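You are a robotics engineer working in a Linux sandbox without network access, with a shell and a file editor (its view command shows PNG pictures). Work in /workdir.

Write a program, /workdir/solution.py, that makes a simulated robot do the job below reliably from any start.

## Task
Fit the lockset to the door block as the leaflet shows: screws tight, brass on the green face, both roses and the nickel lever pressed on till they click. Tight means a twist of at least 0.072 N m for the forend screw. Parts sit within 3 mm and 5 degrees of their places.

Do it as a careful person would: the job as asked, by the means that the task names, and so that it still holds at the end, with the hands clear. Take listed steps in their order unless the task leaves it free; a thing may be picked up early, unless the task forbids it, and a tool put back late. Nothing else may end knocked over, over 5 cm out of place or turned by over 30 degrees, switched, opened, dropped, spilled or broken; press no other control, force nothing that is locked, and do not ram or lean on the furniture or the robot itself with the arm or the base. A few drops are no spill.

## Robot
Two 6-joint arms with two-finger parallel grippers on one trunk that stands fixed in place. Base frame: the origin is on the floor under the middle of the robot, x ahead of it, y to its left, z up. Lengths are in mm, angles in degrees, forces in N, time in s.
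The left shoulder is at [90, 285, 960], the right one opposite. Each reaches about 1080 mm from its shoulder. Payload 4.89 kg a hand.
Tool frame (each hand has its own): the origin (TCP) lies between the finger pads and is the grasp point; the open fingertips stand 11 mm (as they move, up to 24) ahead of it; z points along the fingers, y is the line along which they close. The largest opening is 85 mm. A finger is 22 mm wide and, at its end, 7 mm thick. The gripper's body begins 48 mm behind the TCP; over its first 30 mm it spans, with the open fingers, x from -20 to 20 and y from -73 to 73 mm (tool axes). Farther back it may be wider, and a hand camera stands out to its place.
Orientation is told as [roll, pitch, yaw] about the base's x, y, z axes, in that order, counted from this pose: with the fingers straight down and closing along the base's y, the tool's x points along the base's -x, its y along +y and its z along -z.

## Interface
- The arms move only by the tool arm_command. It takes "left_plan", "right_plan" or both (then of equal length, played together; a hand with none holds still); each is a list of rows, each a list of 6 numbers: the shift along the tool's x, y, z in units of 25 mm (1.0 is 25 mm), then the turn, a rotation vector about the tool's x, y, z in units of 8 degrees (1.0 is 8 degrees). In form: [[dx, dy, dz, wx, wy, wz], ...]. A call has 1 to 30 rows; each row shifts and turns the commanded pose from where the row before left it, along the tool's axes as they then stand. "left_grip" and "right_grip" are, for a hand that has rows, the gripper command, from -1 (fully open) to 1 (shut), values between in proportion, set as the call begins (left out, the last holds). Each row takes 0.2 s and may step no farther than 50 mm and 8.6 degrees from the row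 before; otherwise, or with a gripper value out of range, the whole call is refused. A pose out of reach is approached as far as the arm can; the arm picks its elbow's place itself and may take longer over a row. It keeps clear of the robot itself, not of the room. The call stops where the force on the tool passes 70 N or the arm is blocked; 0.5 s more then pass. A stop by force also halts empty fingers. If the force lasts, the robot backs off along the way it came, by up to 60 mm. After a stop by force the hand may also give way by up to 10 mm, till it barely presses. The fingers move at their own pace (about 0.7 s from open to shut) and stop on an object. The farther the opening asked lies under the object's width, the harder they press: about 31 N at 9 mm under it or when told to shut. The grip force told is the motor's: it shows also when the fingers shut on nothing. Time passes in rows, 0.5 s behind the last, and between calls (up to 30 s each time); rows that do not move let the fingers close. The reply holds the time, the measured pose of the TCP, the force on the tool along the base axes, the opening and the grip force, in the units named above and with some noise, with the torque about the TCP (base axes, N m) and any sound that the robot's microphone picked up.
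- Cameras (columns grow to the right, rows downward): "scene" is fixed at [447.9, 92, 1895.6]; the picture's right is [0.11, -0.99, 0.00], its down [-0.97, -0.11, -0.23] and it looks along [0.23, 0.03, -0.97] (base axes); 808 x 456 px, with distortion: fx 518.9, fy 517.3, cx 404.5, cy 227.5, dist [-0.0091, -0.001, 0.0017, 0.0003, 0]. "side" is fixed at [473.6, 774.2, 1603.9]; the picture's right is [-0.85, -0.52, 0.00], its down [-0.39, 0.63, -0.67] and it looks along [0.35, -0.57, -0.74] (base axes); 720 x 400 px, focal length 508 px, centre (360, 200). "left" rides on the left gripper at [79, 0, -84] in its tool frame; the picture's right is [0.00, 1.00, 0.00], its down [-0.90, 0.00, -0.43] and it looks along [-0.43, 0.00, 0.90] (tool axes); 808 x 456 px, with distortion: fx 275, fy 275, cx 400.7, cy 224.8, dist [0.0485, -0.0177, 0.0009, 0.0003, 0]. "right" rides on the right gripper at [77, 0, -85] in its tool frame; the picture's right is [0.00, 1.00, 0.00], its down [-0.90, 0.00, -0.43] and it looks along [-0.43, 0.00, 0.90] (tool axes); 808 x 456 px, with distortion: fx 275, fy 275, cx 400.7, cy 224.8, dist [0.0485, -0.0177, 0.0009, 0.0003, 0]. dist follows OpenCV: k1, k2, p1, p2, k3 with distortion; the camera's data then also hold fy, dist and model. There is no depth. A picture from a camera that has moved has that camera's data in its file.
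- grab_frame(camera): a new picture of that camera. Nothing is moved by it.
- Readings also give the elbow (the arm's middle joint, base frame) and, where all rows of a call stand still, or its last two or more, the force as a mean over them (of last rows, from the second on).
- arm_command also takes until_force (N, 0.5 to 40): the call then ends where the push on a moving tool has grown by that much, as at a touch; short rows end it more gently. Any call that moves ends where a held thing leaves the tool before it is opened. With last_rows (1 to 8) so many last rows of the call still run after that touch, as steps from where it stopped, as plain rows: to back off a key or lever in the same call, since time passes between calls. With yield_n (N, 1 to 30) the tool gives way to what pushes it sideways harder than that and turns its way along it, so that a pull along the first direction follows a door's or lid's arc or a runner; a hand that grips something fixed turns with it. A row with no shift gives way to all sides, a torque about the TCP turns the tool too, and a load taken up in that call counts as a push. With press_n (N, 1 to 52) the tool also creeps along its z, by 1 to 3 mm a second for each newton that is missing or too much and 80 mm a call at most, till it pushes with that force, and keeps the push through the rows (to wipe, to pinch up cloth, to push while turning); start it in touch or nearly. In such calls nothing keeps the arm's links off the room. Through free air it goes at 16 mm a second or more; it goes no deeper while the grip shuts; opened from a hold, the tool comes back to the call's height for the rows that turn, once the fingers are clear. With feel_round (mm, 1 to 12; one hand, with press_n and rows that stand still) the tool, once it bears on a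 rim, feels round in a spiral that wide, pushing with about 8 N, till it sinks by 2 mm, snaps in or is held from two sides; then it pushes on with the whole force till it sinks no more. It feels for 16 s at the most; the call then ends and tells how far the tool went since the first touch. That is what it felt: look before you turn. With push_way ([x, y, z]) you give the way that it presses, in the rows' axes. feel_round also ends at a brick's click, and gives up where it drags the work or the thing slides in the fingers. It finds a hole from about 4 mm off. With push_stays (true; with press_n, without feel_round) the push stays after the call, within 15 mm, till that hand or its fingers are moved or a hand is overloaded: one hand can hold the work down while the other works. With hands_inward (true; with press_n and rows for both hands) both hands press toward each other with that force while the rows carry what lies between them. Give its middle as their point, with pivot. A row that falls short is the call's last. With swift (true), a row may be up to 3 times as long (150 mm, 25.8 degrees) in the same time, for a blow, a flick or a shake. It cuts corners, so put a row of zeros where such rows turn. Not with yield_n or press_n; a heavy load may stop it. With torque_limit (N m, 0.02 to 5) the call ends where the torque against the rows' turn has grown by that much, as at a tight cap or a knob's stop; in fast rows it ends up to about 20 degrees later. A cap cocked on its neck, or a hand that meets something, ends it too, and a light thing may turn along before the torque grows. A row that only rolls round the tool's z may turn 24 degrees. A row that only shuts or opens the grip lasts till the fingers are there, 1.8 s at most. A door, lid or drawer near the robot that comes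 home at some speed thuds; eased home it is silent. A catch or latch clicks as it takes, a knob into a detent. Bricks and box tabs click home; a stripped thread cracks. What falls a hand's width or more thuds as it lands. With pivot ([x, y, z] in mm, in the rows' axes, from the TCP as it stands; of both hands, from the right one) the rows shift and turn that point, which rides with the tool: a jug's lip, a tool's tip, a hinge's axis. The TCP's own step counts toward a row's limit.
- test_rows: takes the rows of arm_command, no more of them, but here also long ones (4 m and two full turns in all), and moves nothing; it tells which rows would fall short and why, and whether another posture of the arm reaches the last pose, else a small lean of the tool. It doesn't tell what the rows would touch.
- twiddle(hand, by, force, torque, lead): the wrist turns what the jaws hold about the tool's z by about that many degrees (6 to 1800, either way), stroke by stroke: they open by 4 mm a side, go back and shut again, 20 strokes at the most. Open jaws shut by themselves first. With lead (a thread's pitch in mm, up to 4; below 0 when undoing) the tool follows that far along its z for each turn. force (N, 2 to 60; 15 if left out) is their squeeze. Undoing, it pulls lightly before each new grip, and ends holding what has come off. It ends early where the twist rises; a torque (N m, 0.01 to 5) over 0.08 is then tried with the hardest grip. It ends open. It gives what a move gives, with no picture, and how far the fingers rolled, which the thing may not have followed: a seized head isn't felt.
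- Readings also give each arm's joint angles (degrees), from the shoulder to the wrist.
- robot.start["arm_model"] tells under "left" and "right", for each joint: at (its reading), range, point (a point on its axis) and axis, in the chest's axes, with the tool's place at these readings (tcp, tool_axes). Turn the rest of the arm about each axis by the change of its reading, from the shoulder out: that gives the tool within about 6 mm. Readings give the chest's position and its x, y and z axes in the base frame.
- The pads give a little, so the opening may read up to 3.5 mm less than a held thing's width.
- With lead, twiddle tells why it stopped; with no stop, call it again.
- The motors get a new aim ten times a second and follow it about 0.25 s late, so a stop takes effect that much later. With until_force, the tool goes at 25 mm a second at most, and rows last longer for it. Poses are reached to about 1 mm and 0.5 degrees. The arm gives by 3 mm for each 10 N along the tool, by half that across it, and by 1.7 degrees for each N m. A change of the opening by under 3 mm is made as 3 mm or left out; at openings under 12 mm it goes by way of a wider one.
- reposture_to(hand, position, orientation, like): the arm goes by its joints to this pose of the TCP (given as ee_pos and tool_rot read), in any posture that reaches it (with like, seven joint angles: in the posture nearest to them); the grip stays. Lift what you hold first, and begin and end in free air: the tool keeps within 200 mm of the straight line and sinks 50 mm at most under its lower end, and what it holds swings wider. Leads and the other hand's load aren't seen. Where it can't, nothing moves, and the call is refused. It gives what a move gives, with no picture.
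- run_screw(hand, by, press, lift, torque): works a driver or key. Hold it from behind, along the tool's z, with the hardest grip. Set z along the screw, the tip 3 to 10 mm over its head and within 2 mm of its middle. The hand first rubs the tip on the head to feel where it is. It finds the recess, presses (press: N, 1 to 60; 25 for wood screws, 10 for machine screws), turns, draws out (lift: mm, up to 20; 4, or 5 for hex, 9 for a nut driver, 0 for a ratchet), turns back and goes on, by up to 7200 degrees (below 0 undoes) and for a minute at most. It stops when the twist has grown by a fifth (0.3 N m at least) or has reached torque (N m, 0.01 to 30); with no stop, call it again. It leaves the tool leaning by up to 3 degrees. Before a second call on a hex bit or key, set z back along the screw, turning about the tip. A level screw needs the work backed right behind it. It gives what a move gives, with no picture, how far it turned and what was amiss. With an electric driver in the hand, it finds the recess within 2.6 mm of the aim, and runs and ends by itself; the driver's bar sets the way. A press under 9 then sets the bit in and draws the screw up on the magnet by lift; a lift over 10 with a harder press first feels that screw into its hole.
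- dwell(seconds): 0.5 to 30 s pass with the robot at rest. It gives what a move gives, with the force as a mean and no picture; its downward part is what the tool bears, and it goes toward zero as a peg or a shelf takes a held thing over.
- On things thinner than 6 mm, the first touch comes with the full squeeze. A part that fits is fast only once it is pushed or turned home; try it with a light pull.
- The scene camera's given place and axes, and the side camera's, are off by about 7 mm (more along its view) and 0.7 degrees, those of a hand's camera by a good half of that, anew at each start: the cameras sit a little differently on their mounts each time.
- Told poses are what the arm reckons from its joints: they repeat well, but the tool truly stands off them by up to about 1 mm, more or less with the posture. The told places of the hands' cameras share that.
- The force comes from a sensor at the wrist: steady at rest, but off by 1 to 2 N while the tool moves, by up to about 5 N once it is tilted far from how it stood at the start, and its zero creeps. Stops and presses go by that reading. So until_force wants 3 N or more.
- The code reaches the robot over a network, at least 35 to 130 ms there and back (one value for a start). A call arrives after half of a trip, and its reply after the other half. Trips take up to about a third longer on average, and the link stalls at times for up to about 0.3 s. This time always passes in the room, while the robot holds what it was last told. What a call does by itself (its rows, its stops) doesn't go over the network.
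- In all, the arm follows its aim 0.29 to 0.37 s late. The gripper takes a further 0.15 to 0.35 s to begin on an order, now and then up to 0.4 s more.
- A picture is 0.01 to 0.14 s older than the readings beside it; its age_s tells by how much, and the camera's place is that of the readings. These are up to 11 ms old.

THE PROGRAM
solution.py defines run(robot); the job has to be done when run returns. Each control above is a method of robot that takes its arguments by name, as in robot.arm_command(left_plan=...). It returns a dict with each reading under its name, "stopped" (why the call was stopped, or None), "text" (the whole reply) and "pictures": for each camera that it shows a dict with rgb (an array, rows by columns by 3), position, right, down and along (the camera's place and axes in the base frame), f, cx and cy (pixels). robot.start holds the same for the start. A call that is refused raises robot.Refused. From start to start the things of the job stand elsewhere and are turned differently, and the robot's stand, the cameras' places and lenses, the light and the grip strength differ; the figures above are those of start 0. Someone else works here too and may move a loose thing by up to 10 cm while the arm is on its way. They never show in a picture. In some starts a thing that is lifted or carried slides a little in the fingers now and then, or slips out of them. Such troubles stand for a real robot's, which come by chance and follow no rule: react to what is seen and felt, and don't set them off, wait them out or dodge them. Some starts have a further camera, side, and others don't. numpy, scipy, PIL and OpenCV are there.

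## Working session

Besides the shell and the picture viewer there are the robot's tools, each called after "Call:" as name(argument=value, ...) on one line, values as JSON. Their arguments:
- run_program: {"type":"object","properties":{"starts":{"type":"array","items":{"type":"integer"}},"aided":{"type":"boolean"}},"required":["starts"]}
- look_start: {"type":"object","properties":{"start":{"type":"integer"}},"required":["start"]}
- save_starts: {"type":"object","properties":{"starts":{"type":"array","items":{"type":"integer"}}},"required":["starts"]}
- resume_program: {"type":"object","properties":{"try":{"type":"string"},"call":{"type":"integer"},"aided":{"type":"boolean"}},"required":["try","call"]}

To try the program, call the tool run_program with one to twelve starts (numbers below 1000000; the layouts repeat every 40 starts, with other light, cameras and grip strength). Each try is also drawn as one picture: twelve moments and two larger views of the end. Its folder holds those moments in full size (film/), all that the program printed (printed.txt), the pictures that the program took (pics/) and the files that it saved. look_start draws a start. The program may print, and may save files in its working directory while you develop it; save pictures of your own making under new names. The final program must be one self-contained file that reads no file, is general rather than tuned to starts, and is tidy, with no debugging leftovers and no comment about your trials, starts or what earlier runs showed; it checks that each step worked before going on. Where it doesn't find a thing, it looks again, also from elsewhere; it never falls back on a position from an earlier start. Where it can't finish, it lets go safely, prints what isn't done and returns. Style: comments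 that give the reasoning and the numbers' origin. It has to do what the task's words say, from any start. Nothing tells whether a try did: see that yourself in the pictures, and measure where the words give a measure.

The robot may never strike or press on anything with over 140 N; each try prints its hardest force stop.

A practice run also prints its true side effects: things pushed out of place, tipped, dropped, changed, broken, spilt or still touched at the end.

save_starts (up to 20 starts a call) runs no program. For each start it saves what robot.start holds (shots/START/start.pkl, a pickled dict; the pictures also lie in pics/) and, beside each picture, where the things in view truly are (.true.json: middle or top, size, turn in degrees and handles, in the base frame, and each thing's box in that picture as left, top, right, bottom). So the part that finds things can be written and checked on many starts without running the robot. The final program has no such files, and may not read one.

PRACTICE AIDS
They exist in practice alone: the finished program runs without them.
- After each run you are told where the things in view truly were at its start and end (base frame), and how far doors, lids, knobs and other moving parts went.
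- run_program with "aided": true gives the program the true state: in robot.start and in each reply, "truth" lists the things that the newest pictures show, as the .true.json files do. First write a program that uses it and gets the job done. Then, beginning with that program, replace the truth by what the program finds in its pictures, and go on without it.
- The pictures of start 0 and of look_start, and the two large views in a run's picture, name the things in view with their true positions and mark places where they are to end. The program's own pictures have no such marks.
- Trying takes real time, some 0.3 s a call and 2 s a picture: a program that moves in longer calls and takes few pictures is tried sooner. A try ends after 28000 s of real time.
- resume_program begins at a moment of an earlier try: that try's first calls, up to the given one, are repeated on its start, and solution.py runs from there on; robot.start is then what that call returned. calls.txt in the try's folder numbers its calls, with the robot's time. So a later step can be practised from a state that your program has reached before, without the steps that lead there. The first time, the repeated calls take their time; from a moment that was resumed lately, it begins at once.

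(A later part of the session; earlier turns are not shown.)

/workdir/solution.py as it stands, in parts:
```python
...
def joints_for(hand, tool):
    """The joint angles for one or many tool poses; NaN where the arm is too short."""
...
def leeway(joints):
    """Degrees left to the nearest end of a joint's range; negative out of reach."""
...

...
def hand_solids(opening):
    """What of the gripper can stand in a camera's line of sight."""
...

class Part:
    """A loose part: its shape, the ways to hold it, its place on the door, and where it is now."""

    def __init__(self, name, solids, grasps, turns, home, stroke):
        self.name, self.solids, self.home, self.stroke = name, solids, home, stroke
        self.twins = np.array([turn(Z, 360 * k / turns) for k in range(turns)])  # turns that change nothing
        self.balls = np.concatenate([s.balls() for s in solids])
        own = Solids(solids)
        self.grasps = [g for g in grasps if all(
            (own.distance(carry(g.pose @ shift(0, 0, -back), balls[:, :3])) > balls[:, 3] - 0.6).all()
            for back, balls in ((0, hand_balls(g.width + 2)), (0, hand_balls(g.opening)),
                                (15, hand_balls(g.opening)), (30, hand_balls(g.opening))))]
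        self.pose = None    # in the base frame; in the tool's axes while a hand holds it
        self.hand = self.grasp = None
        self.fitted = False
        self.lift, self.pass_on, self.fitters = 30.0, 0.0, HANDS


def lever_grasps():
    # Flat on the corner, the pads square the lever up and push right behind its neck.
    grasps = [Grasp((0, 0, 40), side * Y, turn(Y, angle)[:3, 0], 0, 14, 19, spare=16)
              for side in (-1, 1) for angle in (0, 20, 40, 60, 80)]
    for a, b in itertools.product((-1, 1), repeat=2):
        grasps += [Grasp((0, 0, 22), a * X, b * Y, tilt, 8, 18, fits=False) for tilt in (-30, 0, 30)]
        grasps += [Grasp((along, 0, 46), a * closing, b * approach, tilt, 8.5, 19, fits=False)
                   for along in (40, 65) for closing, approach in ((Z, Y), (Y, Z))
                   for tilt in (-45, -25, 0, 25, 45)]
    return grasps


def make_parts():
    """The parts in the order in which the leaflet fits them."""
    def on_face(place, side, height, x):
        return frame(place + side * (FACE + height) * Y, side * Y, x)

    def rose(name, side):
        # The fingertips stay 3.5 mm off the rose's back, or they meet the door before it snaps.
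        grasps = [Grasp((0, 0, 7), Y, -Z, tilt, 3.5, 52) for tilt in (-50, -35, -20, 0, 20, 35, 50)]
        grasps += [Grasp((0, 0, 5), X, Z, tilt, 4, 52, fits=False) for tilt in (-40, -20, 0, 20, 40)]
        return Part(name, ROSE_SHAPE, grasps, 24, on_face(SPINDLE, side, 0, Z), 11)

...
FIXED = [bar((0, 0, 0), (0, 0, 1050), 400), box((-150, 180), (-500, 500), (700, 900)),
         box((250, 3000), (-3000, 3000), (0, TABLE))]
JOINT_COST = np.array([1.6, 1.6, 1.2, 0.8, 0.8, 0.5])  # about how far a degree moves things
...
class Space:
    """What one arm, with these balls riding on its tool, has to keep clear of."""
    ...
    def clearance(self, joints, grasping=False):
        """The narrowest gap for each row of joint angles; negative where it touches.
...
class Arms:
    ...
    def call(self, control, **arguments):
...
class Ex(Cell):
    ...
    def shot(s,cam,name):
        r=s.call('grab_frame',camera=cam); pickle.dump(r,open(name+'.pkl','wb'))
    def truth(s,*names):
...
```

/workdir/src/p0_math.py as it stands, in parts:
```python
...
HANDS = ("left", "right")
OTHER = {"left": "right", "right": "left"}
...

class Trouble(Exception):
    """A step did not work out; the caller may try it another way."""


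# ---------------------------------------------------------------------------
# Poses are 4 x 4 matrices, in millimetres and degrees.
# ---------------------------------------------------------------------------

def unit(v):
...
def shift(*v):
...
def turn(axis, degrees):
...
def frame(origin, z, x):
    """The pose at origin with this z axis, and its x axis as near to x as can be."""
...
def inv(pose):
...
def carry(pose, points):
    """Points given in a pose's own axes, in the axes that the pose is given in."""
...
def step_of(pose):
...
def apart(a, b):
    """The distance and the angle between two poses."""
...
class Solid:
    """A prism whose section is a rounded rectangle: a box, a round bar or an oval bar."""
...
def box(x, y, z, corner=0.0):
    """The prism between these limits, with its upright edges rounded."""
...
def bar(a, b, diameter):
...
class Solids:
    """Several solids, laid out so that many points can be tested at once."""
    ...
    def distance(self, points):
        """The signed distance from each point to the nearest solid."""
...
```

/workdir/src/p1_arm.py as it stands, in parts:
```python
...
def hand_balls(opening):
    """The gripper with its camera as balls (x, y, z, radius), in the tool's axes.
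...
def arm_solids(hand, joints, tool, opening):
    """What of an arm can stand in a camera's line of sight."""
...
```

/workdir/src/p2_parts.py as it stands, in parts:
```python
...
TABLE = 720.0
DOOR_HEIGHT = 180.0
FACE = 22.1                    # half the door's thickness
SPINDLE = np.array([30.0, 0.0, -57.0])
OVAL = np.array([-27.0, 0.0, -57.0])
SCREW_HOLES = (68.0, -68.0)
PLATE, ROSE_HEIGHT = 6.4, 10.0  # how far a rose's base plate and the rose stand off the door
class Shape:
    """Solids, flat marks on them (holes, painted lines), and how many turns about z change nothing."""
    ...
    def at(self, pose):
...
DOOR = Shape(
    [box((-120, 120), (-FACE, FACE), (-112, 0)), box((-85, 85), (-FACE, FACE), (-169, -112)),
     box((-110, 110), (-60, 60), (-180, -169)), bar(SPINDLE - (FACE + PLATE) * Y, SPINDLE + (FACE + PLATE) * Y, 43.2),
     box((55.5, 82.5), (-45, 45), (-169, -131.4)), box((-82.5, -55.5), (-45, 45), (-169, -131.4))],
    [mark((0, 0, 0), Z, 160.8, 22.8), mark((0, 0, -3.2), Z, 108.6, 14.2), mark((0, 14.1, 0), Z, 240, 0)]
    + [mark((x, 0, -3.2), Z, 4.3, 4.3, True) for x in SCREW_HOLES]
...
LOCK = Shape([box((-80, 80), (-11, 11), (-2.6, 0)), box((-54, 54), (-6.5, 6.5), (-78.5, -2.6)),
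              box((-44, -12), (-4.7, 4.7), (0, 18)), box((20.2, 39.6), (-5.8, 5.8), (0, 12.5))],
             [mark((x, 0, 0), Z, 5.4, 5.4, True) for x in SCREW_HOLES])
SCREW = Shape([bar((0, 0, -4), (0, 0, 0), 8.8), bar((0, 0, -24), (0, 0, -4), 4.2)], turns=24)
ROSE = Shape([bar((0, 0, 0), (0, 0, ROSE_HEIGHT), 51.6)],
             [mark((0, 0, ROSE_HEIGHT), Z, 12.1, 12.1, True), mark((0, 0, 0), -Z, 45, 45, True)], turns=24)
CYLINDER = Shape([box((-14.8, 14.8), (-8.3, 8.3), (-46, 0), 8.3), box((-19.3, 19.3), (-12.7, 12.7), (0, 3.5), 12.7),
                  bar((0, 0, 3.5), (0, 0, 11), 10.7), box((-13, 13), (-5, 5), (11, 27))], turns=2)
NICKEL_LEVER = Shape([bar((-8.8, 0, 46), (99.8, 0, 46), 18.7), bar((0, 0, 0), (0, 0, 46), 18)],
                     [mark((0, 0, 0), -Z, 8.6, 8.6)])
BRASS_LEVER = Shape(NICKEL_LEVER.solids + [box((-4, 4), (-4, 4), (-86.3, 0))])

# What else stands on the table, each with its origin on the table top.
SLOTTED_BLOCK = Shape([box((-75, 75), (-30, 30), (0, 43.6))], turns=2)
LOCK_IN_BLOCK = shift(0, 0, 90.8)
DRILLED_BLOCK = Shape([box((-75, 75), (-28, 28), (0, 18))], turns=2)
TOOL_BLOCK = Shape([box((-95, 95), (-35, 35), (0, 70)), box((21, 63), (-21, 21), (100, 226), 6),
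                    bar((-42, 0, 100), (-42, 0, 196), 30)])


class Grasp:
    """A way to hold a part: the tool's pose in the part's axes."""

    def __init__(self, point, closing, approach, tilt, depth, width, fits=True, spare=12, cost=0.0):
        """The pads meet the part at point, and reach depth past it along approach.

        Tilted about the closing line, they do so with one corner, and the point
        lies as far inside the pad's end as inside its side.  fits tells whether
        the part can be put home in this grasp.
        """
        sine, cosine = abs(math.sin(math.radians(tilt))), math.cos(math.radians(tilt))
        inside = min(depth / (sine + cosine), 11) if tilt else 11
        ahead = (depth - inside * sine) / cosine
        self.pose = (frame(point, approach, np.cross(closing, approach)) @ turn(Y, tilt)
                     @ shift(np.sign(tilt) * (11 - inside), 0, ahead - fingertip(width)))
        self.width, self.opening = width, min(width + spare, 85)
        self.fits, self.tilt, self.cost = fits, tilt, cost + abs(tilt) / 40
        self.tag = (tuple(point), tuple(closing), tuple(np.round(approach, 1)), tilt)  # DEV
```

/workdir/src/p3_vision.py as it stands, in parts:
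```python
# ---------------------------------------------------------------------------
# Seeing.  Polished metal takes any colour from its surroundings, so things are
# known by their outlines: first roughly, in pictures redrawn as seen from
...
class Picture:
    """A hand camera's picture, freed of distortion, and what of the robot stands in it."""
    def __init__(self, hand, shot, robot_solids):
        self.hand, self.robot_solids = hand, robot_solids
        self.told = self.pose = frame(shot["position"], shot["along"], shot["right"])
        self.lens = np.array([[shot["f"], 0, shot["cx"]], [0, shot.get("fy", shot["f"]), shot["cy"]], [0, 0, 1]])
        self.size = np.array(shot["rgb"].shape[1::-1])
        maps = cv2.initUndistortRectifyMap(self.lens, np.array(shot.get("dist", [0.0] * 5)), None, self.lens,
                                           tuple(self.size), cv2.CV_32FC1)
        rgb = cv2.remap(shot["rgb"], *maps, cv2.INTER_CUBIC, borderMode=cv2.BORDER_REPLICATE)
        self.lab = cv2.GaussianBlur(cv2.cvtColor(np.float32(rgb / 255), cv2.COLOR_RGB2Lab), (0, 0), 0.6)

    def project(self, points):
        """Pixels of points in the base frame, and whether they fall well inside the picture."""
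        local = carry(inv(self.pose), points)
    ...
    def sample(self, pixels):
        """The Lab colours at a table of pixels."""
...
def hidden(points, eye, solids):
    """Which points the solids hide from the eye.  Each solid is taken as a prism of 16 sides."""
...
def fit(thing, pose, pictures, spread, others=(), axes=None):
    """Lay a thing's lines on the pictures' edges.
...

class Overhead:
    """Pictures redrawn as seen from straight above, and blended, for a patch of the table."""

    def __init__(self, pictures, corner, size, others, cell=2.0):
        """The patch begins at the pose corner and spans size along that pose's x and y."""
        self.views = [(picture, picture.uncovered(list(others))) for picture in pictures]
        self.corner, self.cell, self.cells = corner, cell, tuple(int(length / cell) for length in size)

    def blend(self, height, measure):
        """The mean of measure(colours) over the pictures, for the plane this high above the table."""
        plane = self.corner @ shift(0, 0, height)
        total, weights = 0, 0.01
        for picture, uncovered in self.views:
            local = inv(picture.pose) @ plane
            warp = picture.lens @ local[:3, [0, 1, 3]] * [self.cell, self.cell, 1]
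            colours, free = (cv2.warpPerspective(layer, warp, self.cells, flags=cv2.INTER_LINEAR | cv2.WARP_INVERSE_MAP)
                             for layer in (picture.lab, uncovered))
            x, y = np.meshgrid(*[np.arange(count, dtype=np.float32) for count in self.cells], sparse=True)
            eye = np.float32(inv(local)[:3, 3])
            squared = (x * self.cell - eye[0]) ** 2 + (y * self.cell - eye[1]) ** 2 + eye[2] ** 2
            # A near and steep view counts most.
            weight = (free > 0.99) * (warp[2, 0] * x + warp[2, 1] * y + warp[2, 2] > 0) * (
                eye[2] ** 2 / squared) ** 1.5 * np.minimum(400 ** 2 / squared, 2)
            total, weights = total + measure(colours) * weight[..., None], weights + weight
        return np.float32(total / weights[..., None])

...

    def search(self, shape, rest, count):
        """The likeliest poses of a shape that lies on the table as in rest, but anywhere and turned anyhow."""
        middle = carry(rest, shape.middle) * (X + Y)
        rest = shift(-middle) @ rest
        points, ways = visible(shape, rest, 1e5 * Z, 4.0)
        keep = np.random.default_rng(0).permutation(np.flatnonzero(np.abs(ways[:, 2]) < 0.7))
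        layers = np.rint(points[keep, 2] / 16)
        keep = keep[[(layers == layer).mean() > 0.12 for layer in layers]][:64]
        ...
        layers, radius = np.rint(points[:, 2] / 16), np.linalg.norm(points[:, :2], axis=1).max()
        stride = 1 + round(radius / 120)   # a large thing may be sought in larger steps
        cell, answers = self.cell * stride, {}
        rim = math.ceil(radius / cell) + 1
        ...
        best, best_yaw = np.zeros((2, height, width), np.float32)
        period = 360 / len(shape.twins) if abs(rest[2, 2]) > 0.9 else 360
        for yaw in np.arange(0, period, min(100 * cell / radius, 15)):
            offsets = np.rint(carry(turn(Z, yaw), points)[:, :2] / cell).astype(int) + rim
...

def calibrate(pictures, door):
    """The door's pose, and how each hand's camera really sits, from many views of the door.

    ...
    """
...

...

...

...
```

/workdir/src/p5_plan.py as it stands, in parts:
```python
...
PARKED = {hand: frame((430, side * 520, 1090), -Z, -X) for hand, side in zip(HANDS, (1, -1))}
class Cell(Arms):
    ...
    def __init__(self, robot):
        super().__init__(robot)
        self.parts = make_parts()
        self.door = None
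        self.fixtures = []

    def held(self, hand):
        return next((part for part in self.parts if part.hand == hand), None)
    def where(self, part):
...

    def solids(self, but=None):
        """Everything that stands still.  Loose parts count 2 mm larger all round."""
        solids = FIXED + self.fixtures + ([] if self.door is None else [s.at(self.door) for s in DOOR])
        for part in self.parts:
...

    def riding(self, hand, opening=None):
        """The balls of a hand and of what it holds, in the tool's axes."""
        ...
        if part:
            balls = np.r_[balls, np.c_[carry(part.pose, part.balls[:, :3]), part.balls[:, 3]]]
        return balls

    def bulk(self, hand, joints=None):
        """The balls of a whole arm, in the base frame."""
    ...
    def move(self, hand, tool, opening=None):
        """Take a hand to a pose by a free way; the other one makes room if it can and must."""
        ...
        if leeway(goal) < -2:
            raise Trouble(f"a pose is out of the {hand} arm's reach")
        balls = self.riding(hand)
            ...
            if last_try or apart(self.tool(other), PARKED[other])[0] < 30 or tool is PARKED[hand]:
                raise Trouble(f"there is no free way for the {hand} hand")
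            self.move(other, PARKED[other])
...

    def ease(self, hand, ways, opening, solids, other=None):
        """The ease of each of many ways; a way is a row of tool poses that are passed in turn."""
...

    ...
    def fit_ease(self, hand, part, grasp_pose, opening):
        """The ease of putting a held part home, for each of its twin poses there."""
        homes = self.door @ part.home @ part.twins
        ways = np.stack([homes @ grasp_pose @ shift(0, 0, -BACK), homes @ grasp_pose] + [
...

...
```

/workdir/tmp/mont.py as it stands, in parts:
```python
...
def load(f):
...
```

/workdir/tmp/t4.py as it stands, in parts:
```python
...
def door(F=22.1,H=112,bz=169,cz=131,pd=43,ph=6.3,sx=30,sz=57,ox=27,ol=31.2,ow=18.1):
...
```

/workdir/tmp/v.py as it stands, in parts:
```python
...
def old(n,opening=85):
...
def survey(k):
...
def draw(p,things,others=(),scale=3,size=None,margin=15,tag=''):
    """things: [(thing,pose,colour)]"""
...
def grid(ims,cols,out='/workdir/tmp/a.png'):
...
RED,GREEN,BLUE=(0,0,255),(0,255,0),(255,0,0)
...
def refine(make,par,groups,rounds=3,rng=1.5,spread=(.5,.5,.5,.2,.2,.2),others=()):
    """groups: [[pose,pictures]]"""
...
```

View /workdir/tmp/a.png

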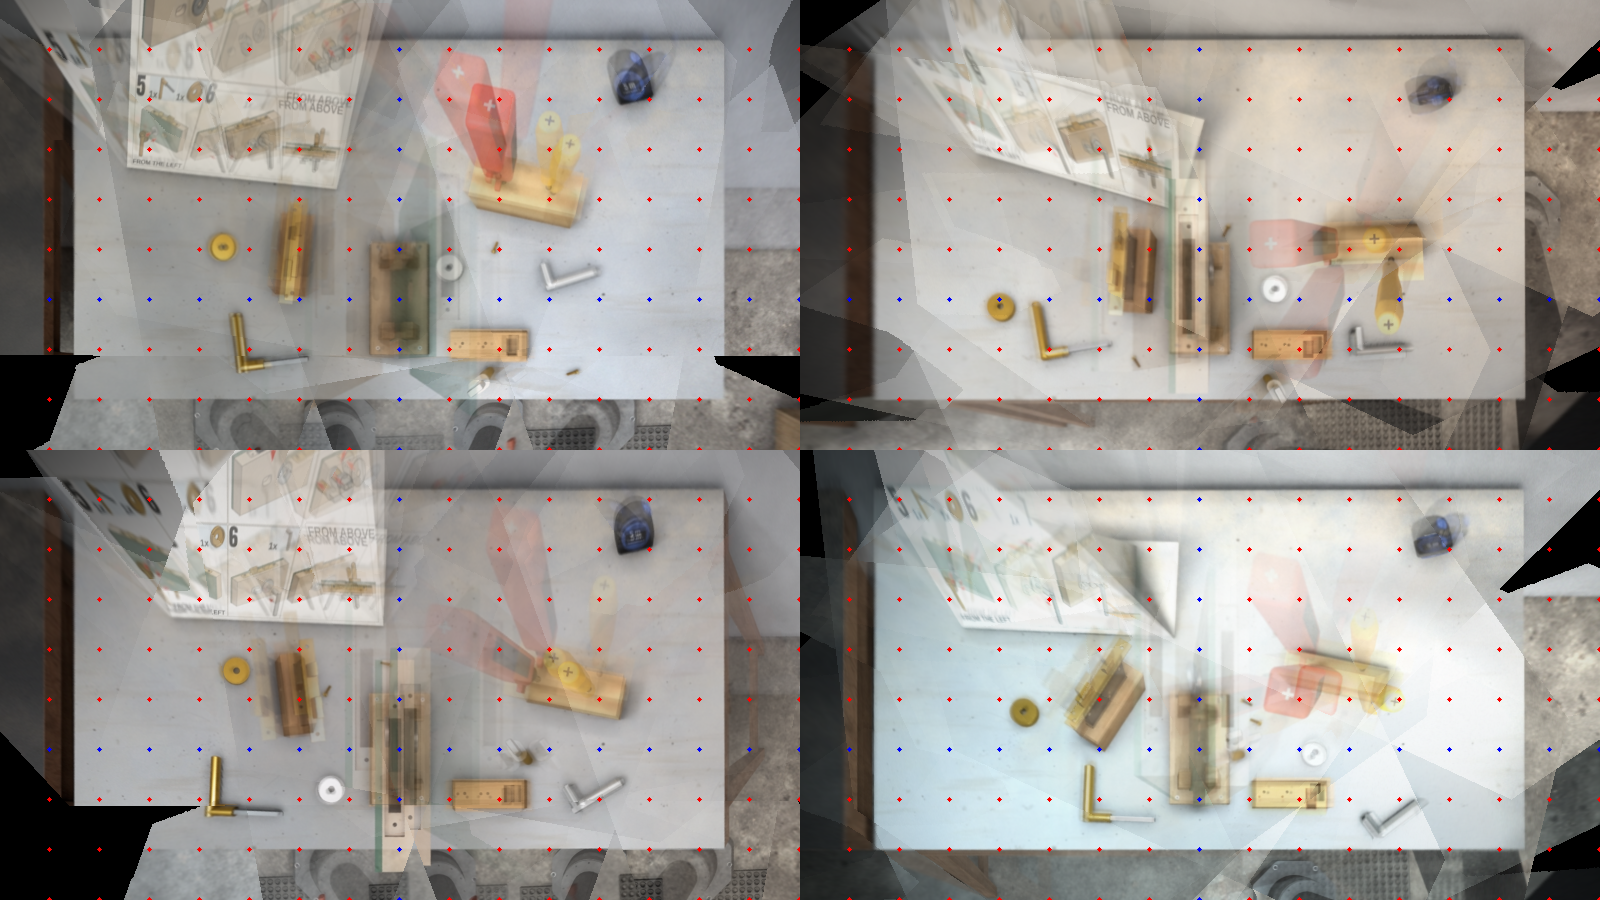

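```bash
cd /workdir
python - <<'E'
s=open('src/p2_parts.py').read()
a=s.index("# What else stands on the table"); b=s.index("class Grasp:")
s=s[:a]+'''# What else stands on the table, each with its origin on the table top.
LOCK_IN_BLOCK = shift(0, 0, 90.8)
SLOTTED_BLOCK = Shape([box((-75, 75), (-30, 30), (0, 43.6))], turns=2)
DRILLED_BLOCK = Shape([box((-75, 75), (-28, 28), (0, 18))], turns=2)
TOOL_BLOCK = Shape([box((-95, 95), (-35, 35), (0, 70)), box((21, 63), (-21, 21), (100, 226), 6),
                    bar((-42, 0, 100), (-42, 0, 196), 30)])
LEAFLET = Shape([box((0, 297), (-210, 210), (-2, 0)).at(turn(Y, -63))])

# The door's clamp is screwed to the table, so the table and the wall behind it are known with the door.
TABLE_CORNER, TABLE_SIZE = shift(-200, -650, -DOOR_HEIGHT), (720, 1300)
WALL = box((520, 700), (-3000, 3000), (-900, 1500))


def resting(shape, axis, degrees):
    """The pose in which a shape, tipped so far, lies on a table at height 0."""
    pose = turn(axis, degrees)
    low = min((s.pose[2, 3] - np.abs(s.pose[2, :3]) @ (s.size / 2 - s.corner * (X + Y))
               - s.corner * np.linalg.norm(s.pose[2, :2])) for s in shape.at(pose))
    return shift(0, 0, -low) @ pose


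'''+s[b:]
s+='''class Part:
    """A loose part: its shape, the ways to hold it, its place on the door, and where it is now."""

    def __init__(self, name, shape, brass, rests, grasps, home, stroke):
        """rests are the ways it can lie, the likeliest first; stroke is how far it goes in."""
        self.name, self.shape, self.brass, self.home, self.stroke = name, shape, brass, home, stroke
        self.rests = [resting(shape, *rest) for rest in rests]
        own = Solids(shape.solids)
        self.grasps = [g for g in grasps if all(
            (own.distance(carry(g.pose @ shift(0, 0, -back), balls[:, :3])) > balls[:, 3] - 0.6).all()
            for back, balls in ((0, hand_balls(g.width + 2)), (0, hand_balls(g.opening)),
                                (15, hand_balls(g.opening)), (30, hand_balls(g.opening))))]
        self.pose = None    # in the base frame; in the tool's axes while a hand holds it
        self.hand = self.grasp = None
        self.fitted = False
        self.lift, self.pass_on, self.fitters = 30.0, 0.0, HANDS


def lock_grasps():
    grasps = [Grasp((-24, 0, 9), side * Y, -Z, tilt, 7.5, 10, spare=10)
              for side in (-1, 1) for tilt in (-35, -20, 0, 20, 35)]
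    # Lying flat, it can only be taken across its whole height, between the two bolts.
    grasps += [Grasp((3, 0, -39.2), a * Z, b * Y, tilt, 5, 78.5, fits=False)
               for a, b in itertools.product((-1, 1), repeat=2) for tilt in (-40, -20, 0, 20, 40)]
    return grasps


def screw_grasps():
    # The head lies near the pads' edge, so that the fingers stay off the forend as the shank goes in.
    return [Grasp((0, 0, 3.5), side * Y, X, 0, 3, 8.8, spare=9, about=(0, 0, -2), swing=swing)
            for side in (-1, 1) for swing in (0, 12, 25)]


def lever_grasps():
    # Flat on the corner, the pads square the lever up and push right behind its neck.
    grasps = [Grasp((0, 0, 40), side * Y, turn(Y, angle)[:3, 0], 0, 14, 19, spare=16)
              for side in (-1, 1) for angle in (0, 20, 40, 60, 80)]
    for a, b in itertools.product((-1, 1), repeat=2):
        grasps += [Grasp((0, 0, 22), a * X, b * Y, tilt, 8, 18, fits=False) for tilt in (-30, 0, 30)]
        grasps += [Grasp((along, 0, 46), a * closing, b * approach, tilt, 8.5, 19, fits=False)
                   for along in (40, 65) for closing, approach in ((Z, Y), (Y, Z))
                   for tilt in (-45, -25, 0, 25, 45)]
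    return grasps


def make_parts():
    """The parts in the order in which the leaflet fits them."""
    def on_face(place, side, height, x):
        return frame(place + side * (FACE + height) * Y, side * Y, x)

    def rose(name, side):
        # The fingertips stay 3.5 mm off the rose's back, or they meet the door before it snaps.
        grasps = [Grasp((0, 0, 7), Y, -Z, tilt, 3.5, 52) for tilt in (-50, -35, -20, 0, 20, 35, 50)]
        grasps += [Grasp((0, 0, 5), X, Z, tilt, 4, 52, fits=False) for tilt in (-40, -20, 0, 20, 40)]
        return Part(name, ROSE, side > 0, [(X, 0), (X, 180)], grasps, on_face(SPINDLE, side, 0, Z), 11)

    def lever(name, side, shape, stroke):
        return Part(name, shape, side > 0, [(X, -90), (X, 90)], lever_grasps(),
                    on_face(SPINDLE, side, ROSE_HEIGHT, -Z), stroke)

    knob = [Grasp((0, 0, 22), X, -Z, tilt, 11, 27) for tilt in (-55, -40, -20, 0, 20, 40, 55)]
    return [
        Part("mortise lock", LOCK, None, [(X, 86.6), (X, -86.6), (X, 0)], lock_grasps(), shift(0, 0, -0.5), 83),
        *[Part("forend screw", SCREW, True, [(Y, -83.5)], [], shift(x, 0, 9.5), 14.5) for x in SCREW_HOLES],
        rose("nickel rose", -1),
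        Part("thumbturn cylinder", CYLINDER, None, [(X, 0), (X, 84.5)], knob, on_face(OVAL, -1, 0, X), 50),
        rose("brass rose", 1),
        lever("brass lever", 1, BRASS_LEVER, 91),
        lever("nickel lever", -1, NICKEL_LEVER, 27)]
'''
open('src/p2_parts.py','w').write(s)

s=open('src/p3_vision.py').read()
s=s.replace("thing","shape").replace("so shapes are","so things are").replace("a large shape may","a large thing may")
s=s.replace("    solids = [s.at(pose) for s in shape.solids]\n","    solids = shape.at(pose)\n")
a=s.index("def calibrate")
s=s[:a]+'''def yellowness(shape, pose, pictures, others):
    """How much yellower than the table round it a thing is, where it shows most: glare hides brass."""
    points = carry(pose, shape.balls[:, :3])
    around = points.mean(0) + np.random.default_rng(0).uniform(-70, 70, (80, 3)) * (X + Y)
    values = [0.0]
    for picture in pictures:
        seen = picture.project(points)[1] & ~hidden(points, picture.pose[:3, 3], others + picture.robot_solids)
        if seen.mean() > 0.6:
            inside, outside = (picture.sample(picture.project(p)[0][None])[0, :, 2] for p in (points[seen], around))
            values.append(np.percentile(inside, 70) - np.percentile(outside, 35))
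    return max(values)


def best_views(shape, pose, pictures, others, count=4):
    """The pictures that show a thing largest and least hidden."""
    points = carry(pose, shape.balls[::1 + len(shape.balls) // 40, :3])
    worth = [(p.project(points)[1] & ~hidden(points, p.pose[:3, 3], others + p.robot_solids)).mean() ** 2
             / np.linalg.norm(points.mean(0) - p.pose[:3, 3]) for p in pictures]
    return [pictures[k] for k in np.argsort(worth)[::-1][:count] if worth[k] > 0.3 * max(worth)]


def fit_lying(shape, pose, pictures, others, off=4.0, askew=0.4):
    """Fit a thing that lies on the table, up to about off millimetres from pose."""
    radius = np.linalg.norm(shape.balls[:, :3] - shape.middle, axis=1).max() + 5
    yaw = 0.01 if len(shape.twins) > 2 and abs(pose[2, 2]) > 0.9 else min(70 * off / radius, 15)
    return fit(shape, pose, best_views(shape, pose, pictures, others), (off, off, 0.3 + askew, askew, askew, yaw),
               others, shift(carry(pose, shape.middle)))


'''+s[a:]
open('src/p3_vision.py','w').write(s)
E
cat > tmp/t7.py <<'E'
from v import *
R=pickle.load(open('cal28.pkl','rb'))
CEN={'brass lever':(45.5,0,-15.5),'nickel lever':(45.5,0,27.75),'thumbturn cylinder':(0,0,-9),'mortise lock':(0,0,-30.3),'forend screw':(0,0,-12),'brass rose':(0,0,5),'nickel rose':(0,0,5)}
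parts=make_parts()
for k in ([int(a) for a in sys.argv[1:]] or R):
    ps,truth=survey(k); D,m=R[k]; t0=time.time()
    for p in ps: p.pose=p.told@m[p.hand]
    others=DOOR.at(D); out=f'{k}:'; found=[]
    jobs=[('leaflet',LEAFLET,np.eye(4),None),('tool block',TOOL_BLOCK,np.eye(4),None),('mortise lock',Shape(LOCK.solids+SLOTTED_BLOCK.at(inv(LOCK_IN_BLOCK)),LOCK.marks),LOCK_IN_BLOCK,None),('drilled block',DRILLED_BLOCK,np.eye(4),None)]
    jobs+=[(parts[i].name,parts[i].shape,parts[i].rests[0] if i!=7 else parts[i].rests[1],parts[i].brass) for i in (6,7,5,3,4,1,2)]
    for name,shape,rest,brass in jobs:
        o=Overhead(ps,D@TABLE_CORNER,TABLE_SIZE,others,1.5 if 'screw' in name else 2)
        c=o.search(shape,rest,5)
        if name in('mortise lock','tool block'): c=[P@turn(Z,a) for P in c[:3] for a in (0,180)]
        fs=[fit_lying(shape,P,ps,others) for P in c]
        ys=[yellowness(shape,f.pose,best_views(shape,f.pose,ps,others),others) for f in fs]
        w=[f.share*(brass is None or (y>10)==brass) for f,y in zip(fs,ys)]; i=int(np.argmax(w)); f=fs[i]
        cen=carry(f.pose,CEN.get(name,(96,0,0) if name=='leaflet' else (0,0,0)))
        e=min([np.linalg.norm(cen[:2]-t['centre'][:2]) for t in truth.get(name,[])],default=-1)
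        out+=f" {name[:3]}{name.split()[-1][:2]}#{i} {f.share:.2f}/{sorted(w)[-2]:.2f}"+(f" y{ys[i]:.0f}" if brass is not None else '')+(f" E{e:.0f}" if e>2 else '')
        others=others+shape.at(f.pose); found.append((shape,f.pose,RED))
    print(out,round(time.time()-t0),flush=True)
if len(sys.argv)>1: grid([draw(p,found,DOOR.at(D),scale=1.15) for p in ps[::2]],2)
E
cd tmp && time python t7.py 10 11 18 34
```

```text
10: leale#0 0.42/0.37 E886 toobl#0 0.67/0.57 morlo#1 0.87/0.78 dribl#0 0.93/0.55 brale#0 0.80/0.37 y49 nicle#1 0.56/0.52 y2 E856 braro#0 0.87/0.00 y57 nicro#0 0.90/0.48 y2 thucy#3 0.77/0.44 forsc#1 0.77/0.58 y40 forsc#0 0.58/0.00 y33 10
11: leale#3 0.41/0.26 E826 toobl#0 0.66/0.54 morlo#1 0.83/0.76 dribl#0 0.91/0.53 brale#0 0.85/0.46 y49 nicle#0 0.59/0.58 y5 braro#0 0.89/0.00 y63 nicro#0 0.85/0.50 y2 thucy#0 0.78/0.44 forsc#0 0.79/0.78 y48 forsc#0 0.78/0.00 y42 8
18: leale#2 0.38/0.28 toobl#3 0.62/0.52 morlo#1 0.86/0.73 dribl#0 0.96/0.57 brale#0 0.78/0.56 y33 nicle#0 0.65/0.38 y2 braro#0 0.80/0.26 y52 E2 nicro#0 0.87/0.45 y0 thucy#1 0.57/0.41 E452 forsc#2 0.78/0.47 y28 forsc#0 0.47/0.39 y33 E245 8
34: leale#1 0.49/0.39 toobl#3 0.56/0.43 morlo#1 0.80/0.73 dribl#0 0.91/0.52 brale#0 0.84/0.45 y55 nicle#4 0.56/0.48 y3 E887 braro#0 0.80/0.00 y60 nicro#3 0.55/0.41 y0 thucy#2 0.42/0.39 E285 forsc#1 0.72/0.61 y30 forsc#0 0.61/0.00 y25 7
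real	0m34.604s
user	0m48.883s
sys	0m1.258s
```

View /workdir/tmp/a.png

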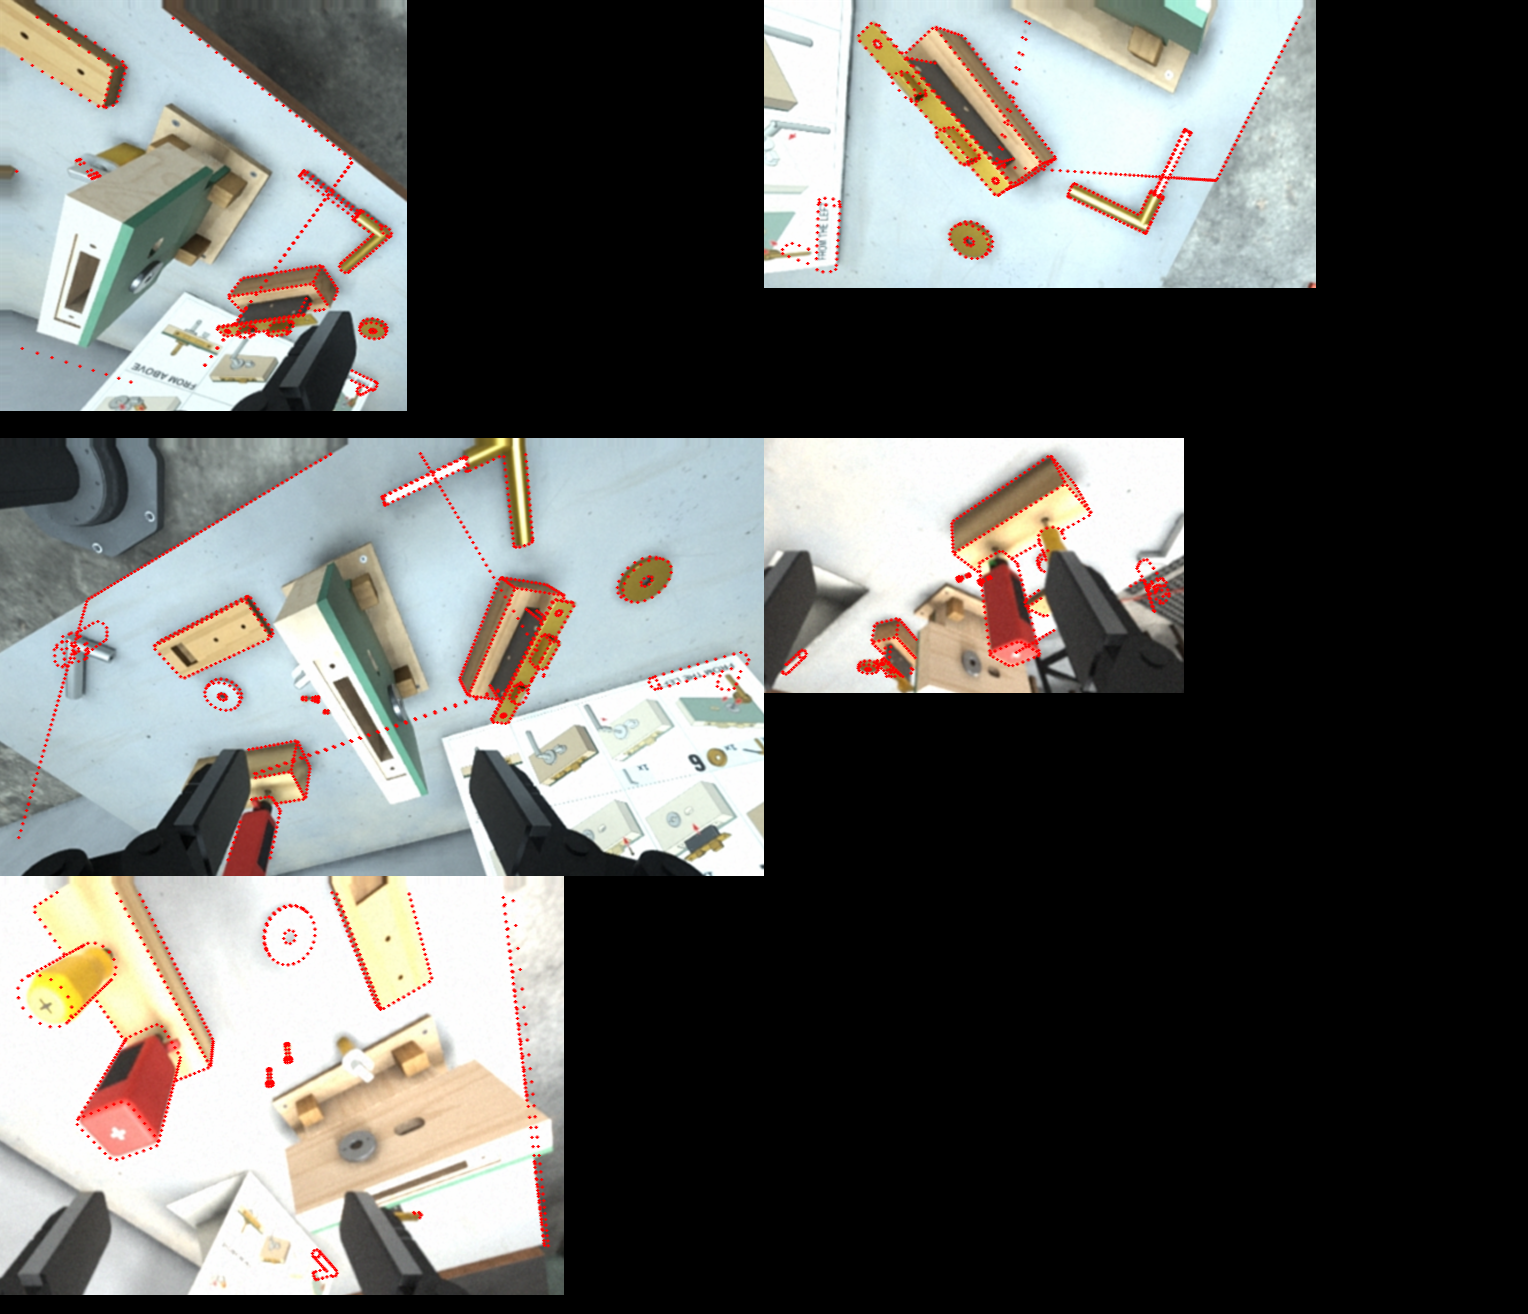

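```bash
cd /workdir/tmp && python - <<'E'
import pickle,glob,numpy as np
for k in [10,11,12,13,14,15,16,18,28,32,34,35]:
    out,truth=pickle.load(open(glob.glob(f'/workdir/runs/02[78]_start{k}/survey.pkl')[0],'rb'))
    print(k,' '.join(f"{s['rgb'].mean():3.0f}/{100*(s['rgb'].min(2)>248).mean():2.0f}"+(' |' if i==4 else '') for i,(h,s,T,o) in enumerate(out)))
v=[]
for k in range(40):
    s=pickle.load(open(f'/workdir/shots/{k}/start.pkl','rb'))
    v.append(f"{k}:"+'/'.join(f"{s['pictures'][h]['rgb'].mean():.0f}" for h in ('left','right')))
print(' '.join(v))
E
```

```text
10 111/ 0 105/ 0 127/ 0 142/ 0 103/ 0 | 159/ 2 156/ 1 161/ 0 169/ 5 159/ 4
11 123/ 0 110/ 0 135/ 0 137/ 0 107/ 0 | 172/ 0 147/ 0 165/ 0 166/ 0 175/ 5
12 113/ 0 131/ 4 149/ 0 152/ 6 114/ 0 | 131/ 0 104/ 0 133/ 0 144/ 0 137/ 1
13 105/ 0 101/ 0 107/ 0 123/ 0 100/ 0 | 120/ 0 119/ 0 126/ 0 130/ 0 124/ 0
14 125/ 3 130/ 3 149/ 4 137/ 1 123/ 0 | 124/ 0 104/ 0 119/ 0 125/ 0 116/ 0
15 138/ 0 114/ 0 128/ 0 131/ 1 106/ 0 | 115/ 0 100/ 0 119/ 0 137/ 2 126/ 0
16 130/ 3 125/ 0 133/ 0 149/ 4 113/ 0 | 118/ 0 112/ 0 105/ 0 133/ 0 115/ 0
18 156/ 3 145/ 5 126/ 0 147/ 4 136/ 3 | 163/ 1 130/ 1 163/ 0 166/ 3 158/ 1
28 128/ 0 122/ 0 140/ 0 131/ 0 113/ 0 | 127/ 0 123/ 0 141/ 0 143/ 2 143/ 1
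32 143/ 6 111/ 1 146/ 3 141/ 6 130/ 0 | 142/ 0 120/ 0 132/ 0 148/ 0 139/ 0
34 124/ 0 139/ 3 145/ 4 145/ 2 156/ 8 | 173/ 7 178/21 198/21 192/28 168/25
35 136/ 2 131/ 4 111/ 0 142/ 3 126/ 0 | 150/ 1 142/ 0 155/ 1 158/ 3 146/ 3
0:122/146 1:127/149 2:148/135 3:148/152 4:164/152 5:135/111 6:156/166 7:123/134 8:133/135 9:127/122 10:123/143 11:127/166 12:119/123 13:108/117 14:138/109 15:132/124 16:124/104 17:136/131 18:157/166 19:133/128 20:144/155 21:123/125 22:131/126 23:122/120 24:133/111 25:144/156 26:146/156 27:127/150 28:128/137 29:135/139 30:131/130 31:145/156 32:151/136 33:148/125 34:158/177 35:147/143 36:136/137 37:144/138 38:125/136 39:128/151
```

```bash
cd /workdir && python - <<'E'
s=open('src/p3_vision.py').read()
s=s.replace('''            # A near and steep view counts most.
            weight = (free > 0.99) * (warp[2, 0] * x + warp[2, 1] * y + warp[2, 2] > 0) * (
                eye[2] ** 2 / squared) ** 1.5 * np.minimum(400 ** 2 / squared, 2)
''','''            ahead = warp[2, 0] * x + warp[2, 1] * y + warp[2, 2] > 0
            weight = (free > 0.99) * ahead * sharpness(eye[2], squared) * (1 - 0.9 * picture.glare)
''')
s=s.replace('''class Overhead:''','''def sharpness(height, squared_distance):
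    """What a view of a level surface is worth: a near and steep one the most."""
    return (height ** 2 / squared_distance) ** 1.5 * np.minimum(400 ** 2 / squared_distance, 2)


class Overhead:''')
s=s.replace('''(0, 0), 0.6)

''','''(0, 0), 0.6)
        self.glare = min(5 * float((rgb.min(2) > 248).mean()), 1.0)  # 1 where a fifth of it is plain white

''',1)
s=s.replace('''.mean() ** 2
             / np.linalg''','''.mean() ** 2
             * (1 - 0.6 * p.glare) / np.linalg''')
s=s.replace('''    def search(self, shape, rest, count):
        """The likeliest poses of a shape that lies on the table as in rest, but anywhere and turned anyhow."""''','''    def search(self, shape, rest, count, yaws=(0, 360)):
        """The likeliest poses of a shape that lies on the table as in rest, but anywhere and turned anyhow."""''')
s=s.replace('''        period = 360 / len(shape.twins) if abs(rest[2, 2]) > 0.9 else 360
        for yaw in np.arange(0, period, min(100 * cell / radius, 15)):''','''        turns = len(shape.twins) if abs(rest[2, 2]) > 0.9 else 1
        for yaw in np.arange(*yaws, min(100 * cell / radius, 15) * turns) / turns:''')
open('src/p3_vision.py','w').write(s)

s=open('src/p5_plan.py').read()
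s=s.replace("([] if self.door is None else [s.at(self.door) for s in DOOR])","self.unknown")
old=s[s.index("    def solids(self, but=None):"):s.index("    def riding(")]
s=s.replace(old,'''    def things(self, but=None):
        """The solids of the door and of all that is known to lie on the table."""
        solids = self.fixtures + ([] if self.door is None else DOOR.at(self.door))
        for part in self.parts:
            if part is not but and part.pose is not None:
                solids = solids + part.shape.at(self.where(part))
        return solids

    def solids(self, but=None):
        """Everything that stands still.  What is not fast to the door counts 2 mm larger all round."""
        solids, loose = FIXED + self.unknown, self.fixtures
        if self.door is not None:
            solids = solids + DOOR.at(self.door) + [WALL.at(self.door)]
        for part in self.parts:
            if part.fitted:
                solids = solids + part.shape.at(part.pose)
            elif part is not but and part.pose is not None and not part.hand:
                loose = loose + part.shape.at(part.pose)
        return solids + [Solid(s.pose, s.size + 4, s.corner + 2) for s in loose]

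''')
s=s.replace("        self.fixtures = []\n","        self.fixtures = []\n        self.unknown = [box((450, 1600), (-1200, 1200), (TABLE, 995))]  # nothing on the table is higher\n")
s=s.replace("part.balls","part.shape.balls").replace("part.twins","part.shape.twins")
s=s.replace('''    def ease(self, hand''','''    def park(self, hand):
        if apart(self.tool(hand), PARKED[hand])[0] > 30:
            self.move(hand, PARKED[hand])

    def ease(self, hand''')
open('src/p5_plan.py','w').write(s)
E
cat > src/p6_eyes.py <<'E'


# ---------------------------------------------------------------------------
# Looking about.
# ---------------------------------------------------------------------------

def camera_turns():
    """Many ways to hold a camera that looks level or downward along its z."""
    turns = np.tile(np.eye(4), (4000, 1, 1))
    turns[:, :3, :3] = Rotation.random(len(turns), random_state=2).as_matrix()
    return turns[turns[:, 2, 2] < 0.1]


CAMERA_TURNS = camera_turns()
# The spots where a loose part may lie within the arms' reach, in the door's axes.
TABLE_SPOTS = np.array([(x, y, 5 - DOOR_HEIGHT) for x in range(-185, 260, 30) for y in range(-555, 560, 30)], float)


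class Eyes(Cell):
    """The arms as bearers of cameras."""

    def __init__(self, robot):
        super().__init__(robot)
        self.pictures = []
        self.mounts = {hand: np.eye(4) for hand in HANDS}   # from each camera's told place to its true one
        self.glare = dict.fromkeys(HANDS, 0.0)
        self.lenses = {}                                     # each camera's told place in its tool's axes
        for hand in HANDS:
            shot = robot.start["pictures"].get(hand) or self.call("grab_frame", camera=hand)["pictures"][hand]
            self.lenses[hand] = inv(self.tool(hand)) @ frame(shot["position"], shot["along"], shot["right"])

    def arm(self, hand):
        return arm_solids(hand, self.joints(hand), self.tool(hand), self.opening(hand))

    def snap(self, hand):
        shot = self.call("grab_frame", camera=hand)["pictures"][hand]
        picture = Picture(hand, shot, self.arm("left") + self.arm("right"))
        picture.pose = picture.told @ self.mounts[hand]
        self.glare[hand] += (picture.glare - self.glare[hand]) / 3
        self.pictures = self.pictures[-29:] + [picture]
        return picture

    def look(self, hands, points, distance, way=-Z, unlike=(), but=None):
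        """Take a picture of these points with one of these hands.

        It is taken from about this far, as nearly along way as can be, and from
        another side than the pictures in unlike.  but is the part that they lie on.
        """
        views = []
        for hand in hands:
            other, opening = OTHER[hand], self.opening(hand) if self.held(hand) else 85
            farther = np.repeat([1, 1.3, 1.7], len(CAMERA_TURNS))
            aims = np.tile(CAMERA_TURNS, (3, 1, 1))
            aims[:, :3, 3] = points.mean(0) - aims[:, :3, 2] * distance * farther[:, None]
            cameras = aims @ turn(X, -11)   # the fingers stand in the picture's lower part
            tools = cameras @ inv(self.lenses[hand])
            joints = joints_for(hand, tools)
            worth = (aims[:, :3, 2] @ unit(way) - 0.5 * np.log(farther) - 0.5 * self.glare[hand]
                     - np.nan_to_num(np.abs(joints - self.joints(hand)) @ JOINT_COST) / 2500)
            for picture in unlike:
                alike = aims[:, :3, 2] @ unit(points.mean(0) - picture.pose[:3, 3])
                worth -= 0.4 * np.exp(8 * (alike - 1)) + 0.06 * cameras[:, :3, 0] @ picture.pose[:3, 0] / len(unlike)
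            order = [k for k in np.argsort(-worth) if leeway(joints[k]) > 8][:400]
            if not order:
                continue
            busy = self.held(other) or other == self.backing
            space = Space(hand, self.riding(hand, opening), self.solids(), self.bulk(other) if busy else None)
            others = self.things(but) + (self.arm(other) if busy else [])
            for k in np.array(order)[space.clearance(joints[order]) > 15][:30]:
                local = carry(inv(cameras[k]), points)
                seen = (np.abs(local[:, :2]) < local[:, 2:] * (1.3, 0.75)).all(1) & ~hidden(
                    points, cameras[k][:3, 3], others + [s.at(tools[k]) for s in hand_solids(opening)])
                views.append((worth[k] + 1.5 * seen.mean(), hand, tools[k], opening))
        for _, hand, tool, opening in sorted(views, key=lambda view: -view[0])[:4]:
            try:
                if not self.held(OTHER[hand]) and OTHER[hand] != self.backing:
                    self.park(OTHER[hand])
                self.move(hand, tool, None if self.held(hand) else opening)
                return self.snap(hand)
            except NoWay:
                continue
        raise NoWay("no camera can be brought to a place with a view")

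    def explore(self, pictures, tried):
        """Look at the spot of the table that these pictures show worst, and that is not among tried."""
        spots, others = carry(self.door, TABLE_SPOTS), self.things()
        shown = np.where(Solids(others).distance(spots) < 12, np.inf, np.abs(TABLE_SPOTS[:, 1]) / 2000)
        for picture in pictures:
            eye = picture.pose[:3, 3]
            seen = picture.project(spots)[1] & ~hidden(spots, eye, others + picture.robot_solids)
            shown += seen * sharpness(eye[2] - TABLE, ((spots - eye) ** 2).sum(1)) * (1 - 0.8 * picture.glare)
        for spot in tried:
            shown += 0.7 * (np.linalg.norm(spots - spot, axis=1) < 120)
        tried.append(spots[shown.argmin()])
        near = (np.linalg.norm(spots - tried[-1], axis=1) < 130) & (shown < shown.min() + 0.4)
        pictures.append(self.look(HANDS, spots[near], 400))

    def find_door(self):
        """Look down on the table from high up, and from further places until the door is seen."""
        for count, (hand, y) in enumerate((("left", 200), ("right", -80), ("left", 480), ("right", -350),
                                           ("left", -50), ("right", 200))):
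            self.move(hand, frame((620, y, 1140), -Z, -X) @ turn(Y, -12), 85)
            self.snap(hand)
            if count:
                overhead = Overhead(self.pictures, shift(420, -600, TABLE), (800, 1400), [])
                fits = [fit(DOOR, pose @ turn(Z, half), [picture], (8, 8, 5, 0.7, 0.7, 3))
                        for pose in overhead.search(DOOR, shift(0, 0, DOOR_HEIGHT), 3) for half in (0, 180)
                        for picture in best_views(DOOR, pose, self.pictures, [], 2)]
                best = max(fits, key=lambda seen: seen.share * min(seen.count, 300))
                if best.share > 0.7 and best.count > 250:
                    return frame((*best.pose[:2, 3], TABLE + DOOR_HEIGHT), Z, best.pose[:3, 0])
        raise Trouble("the door block is not to be seen")

    def survey(self):
        """Find the door, calibrate the cameras on it, and take pictures of all the table."""
        self.door = self.find_door()
        points = carry(self.door, [(x, y, z) for x in (-125, 0, 125) for y in (-25, 25) for z in (2, -110)])
        for hand in HANDS:
            taken = []
            for distance in (300, 380, 300, 380):
                taken.append(self.look([hand], points, distance, unlike=taken))
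        for _ in range(2):
            self.door, self.mounts, _ = calibrate(self.pictures, self.door)
        pictures, tried = list(self.pictures), []
        for _ in range(6):
            self.explore(pictures, tried)
E
python - <<'E'
s=open('/workdir/src/p0_math.py').read()
s=s.replace('''class Trouble(Exception):
    """A step did not work out; the caller may try it another way."""
''','''class Trouble(Exception):
    """A step did not work out; the caller may try it another way."""


class NoWay(Trouble):
    """A move was not even begun, for want of reach or of room."""
''')
open('/workdir/src/p0_math.py','w').write(s)
s=open('/workdir/src/p5_plan.py').read()
s=s.replace('raise Trouble(f"a pose is out','raise NoWay(f"a pose is out').replace('raise Trouble(f"there is no free way','raise NoWay(f"there is no free way')
s=s.replace("        self.door = None\n","        self.door = None\n        self.backing = None   # the hand that is pressing on something, and must stay\n")
open('/workdir/src/p5_plan.py','w').write(s)
s=open('/workdir/src/p2_parts.py').read()
s=s.replace("        self.parts = make_parts()","")
open('/workdir/src/p2_parts.py','w').write(s)
E
cat > be.sh <<'E'
cd /workdir/src; cat p?_*.py $1 > ../solution.py
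E
cat > src/e_8.py <<'E'
import pickle,time
np.set_printoptions(precision=1,suppress=True,linewidth=200)
class Ex(Eyes):
    shots=[]; truths={}
    def snap(s,h):
        p=super().snap(h); s.shots.append((h,s.now['pictures'][h],p.robot_solids))
        for t in s.now['truth']:
            L=s.truths.setdefault(t['name'],[])
            if t['name']!='forend screw': L.clear()
            if all(np.linalg.norm(np.subtract(t['centre'],u['centre']))>3 for u in L): L.append(t)
        return p
def run(robot):
    b=Ex(robot); t=time.process_time()
    try: b.survey()
    except Trouble as e: print('TROUBLE',e)
    print(step_of(b.door),len(b.shots),b.now['time'],time.process_time()-t)
    pickle.dump(([(h,s,[(x.pose,x.size,x.corner) for x in sol]) for h,s,sol in b.shots],b.truths,b.door,b.mounts),open('survey2.pkl','wb'))
E
sh be.sh e_8.py && python -c "import solution"
```

```text
(no output)
```

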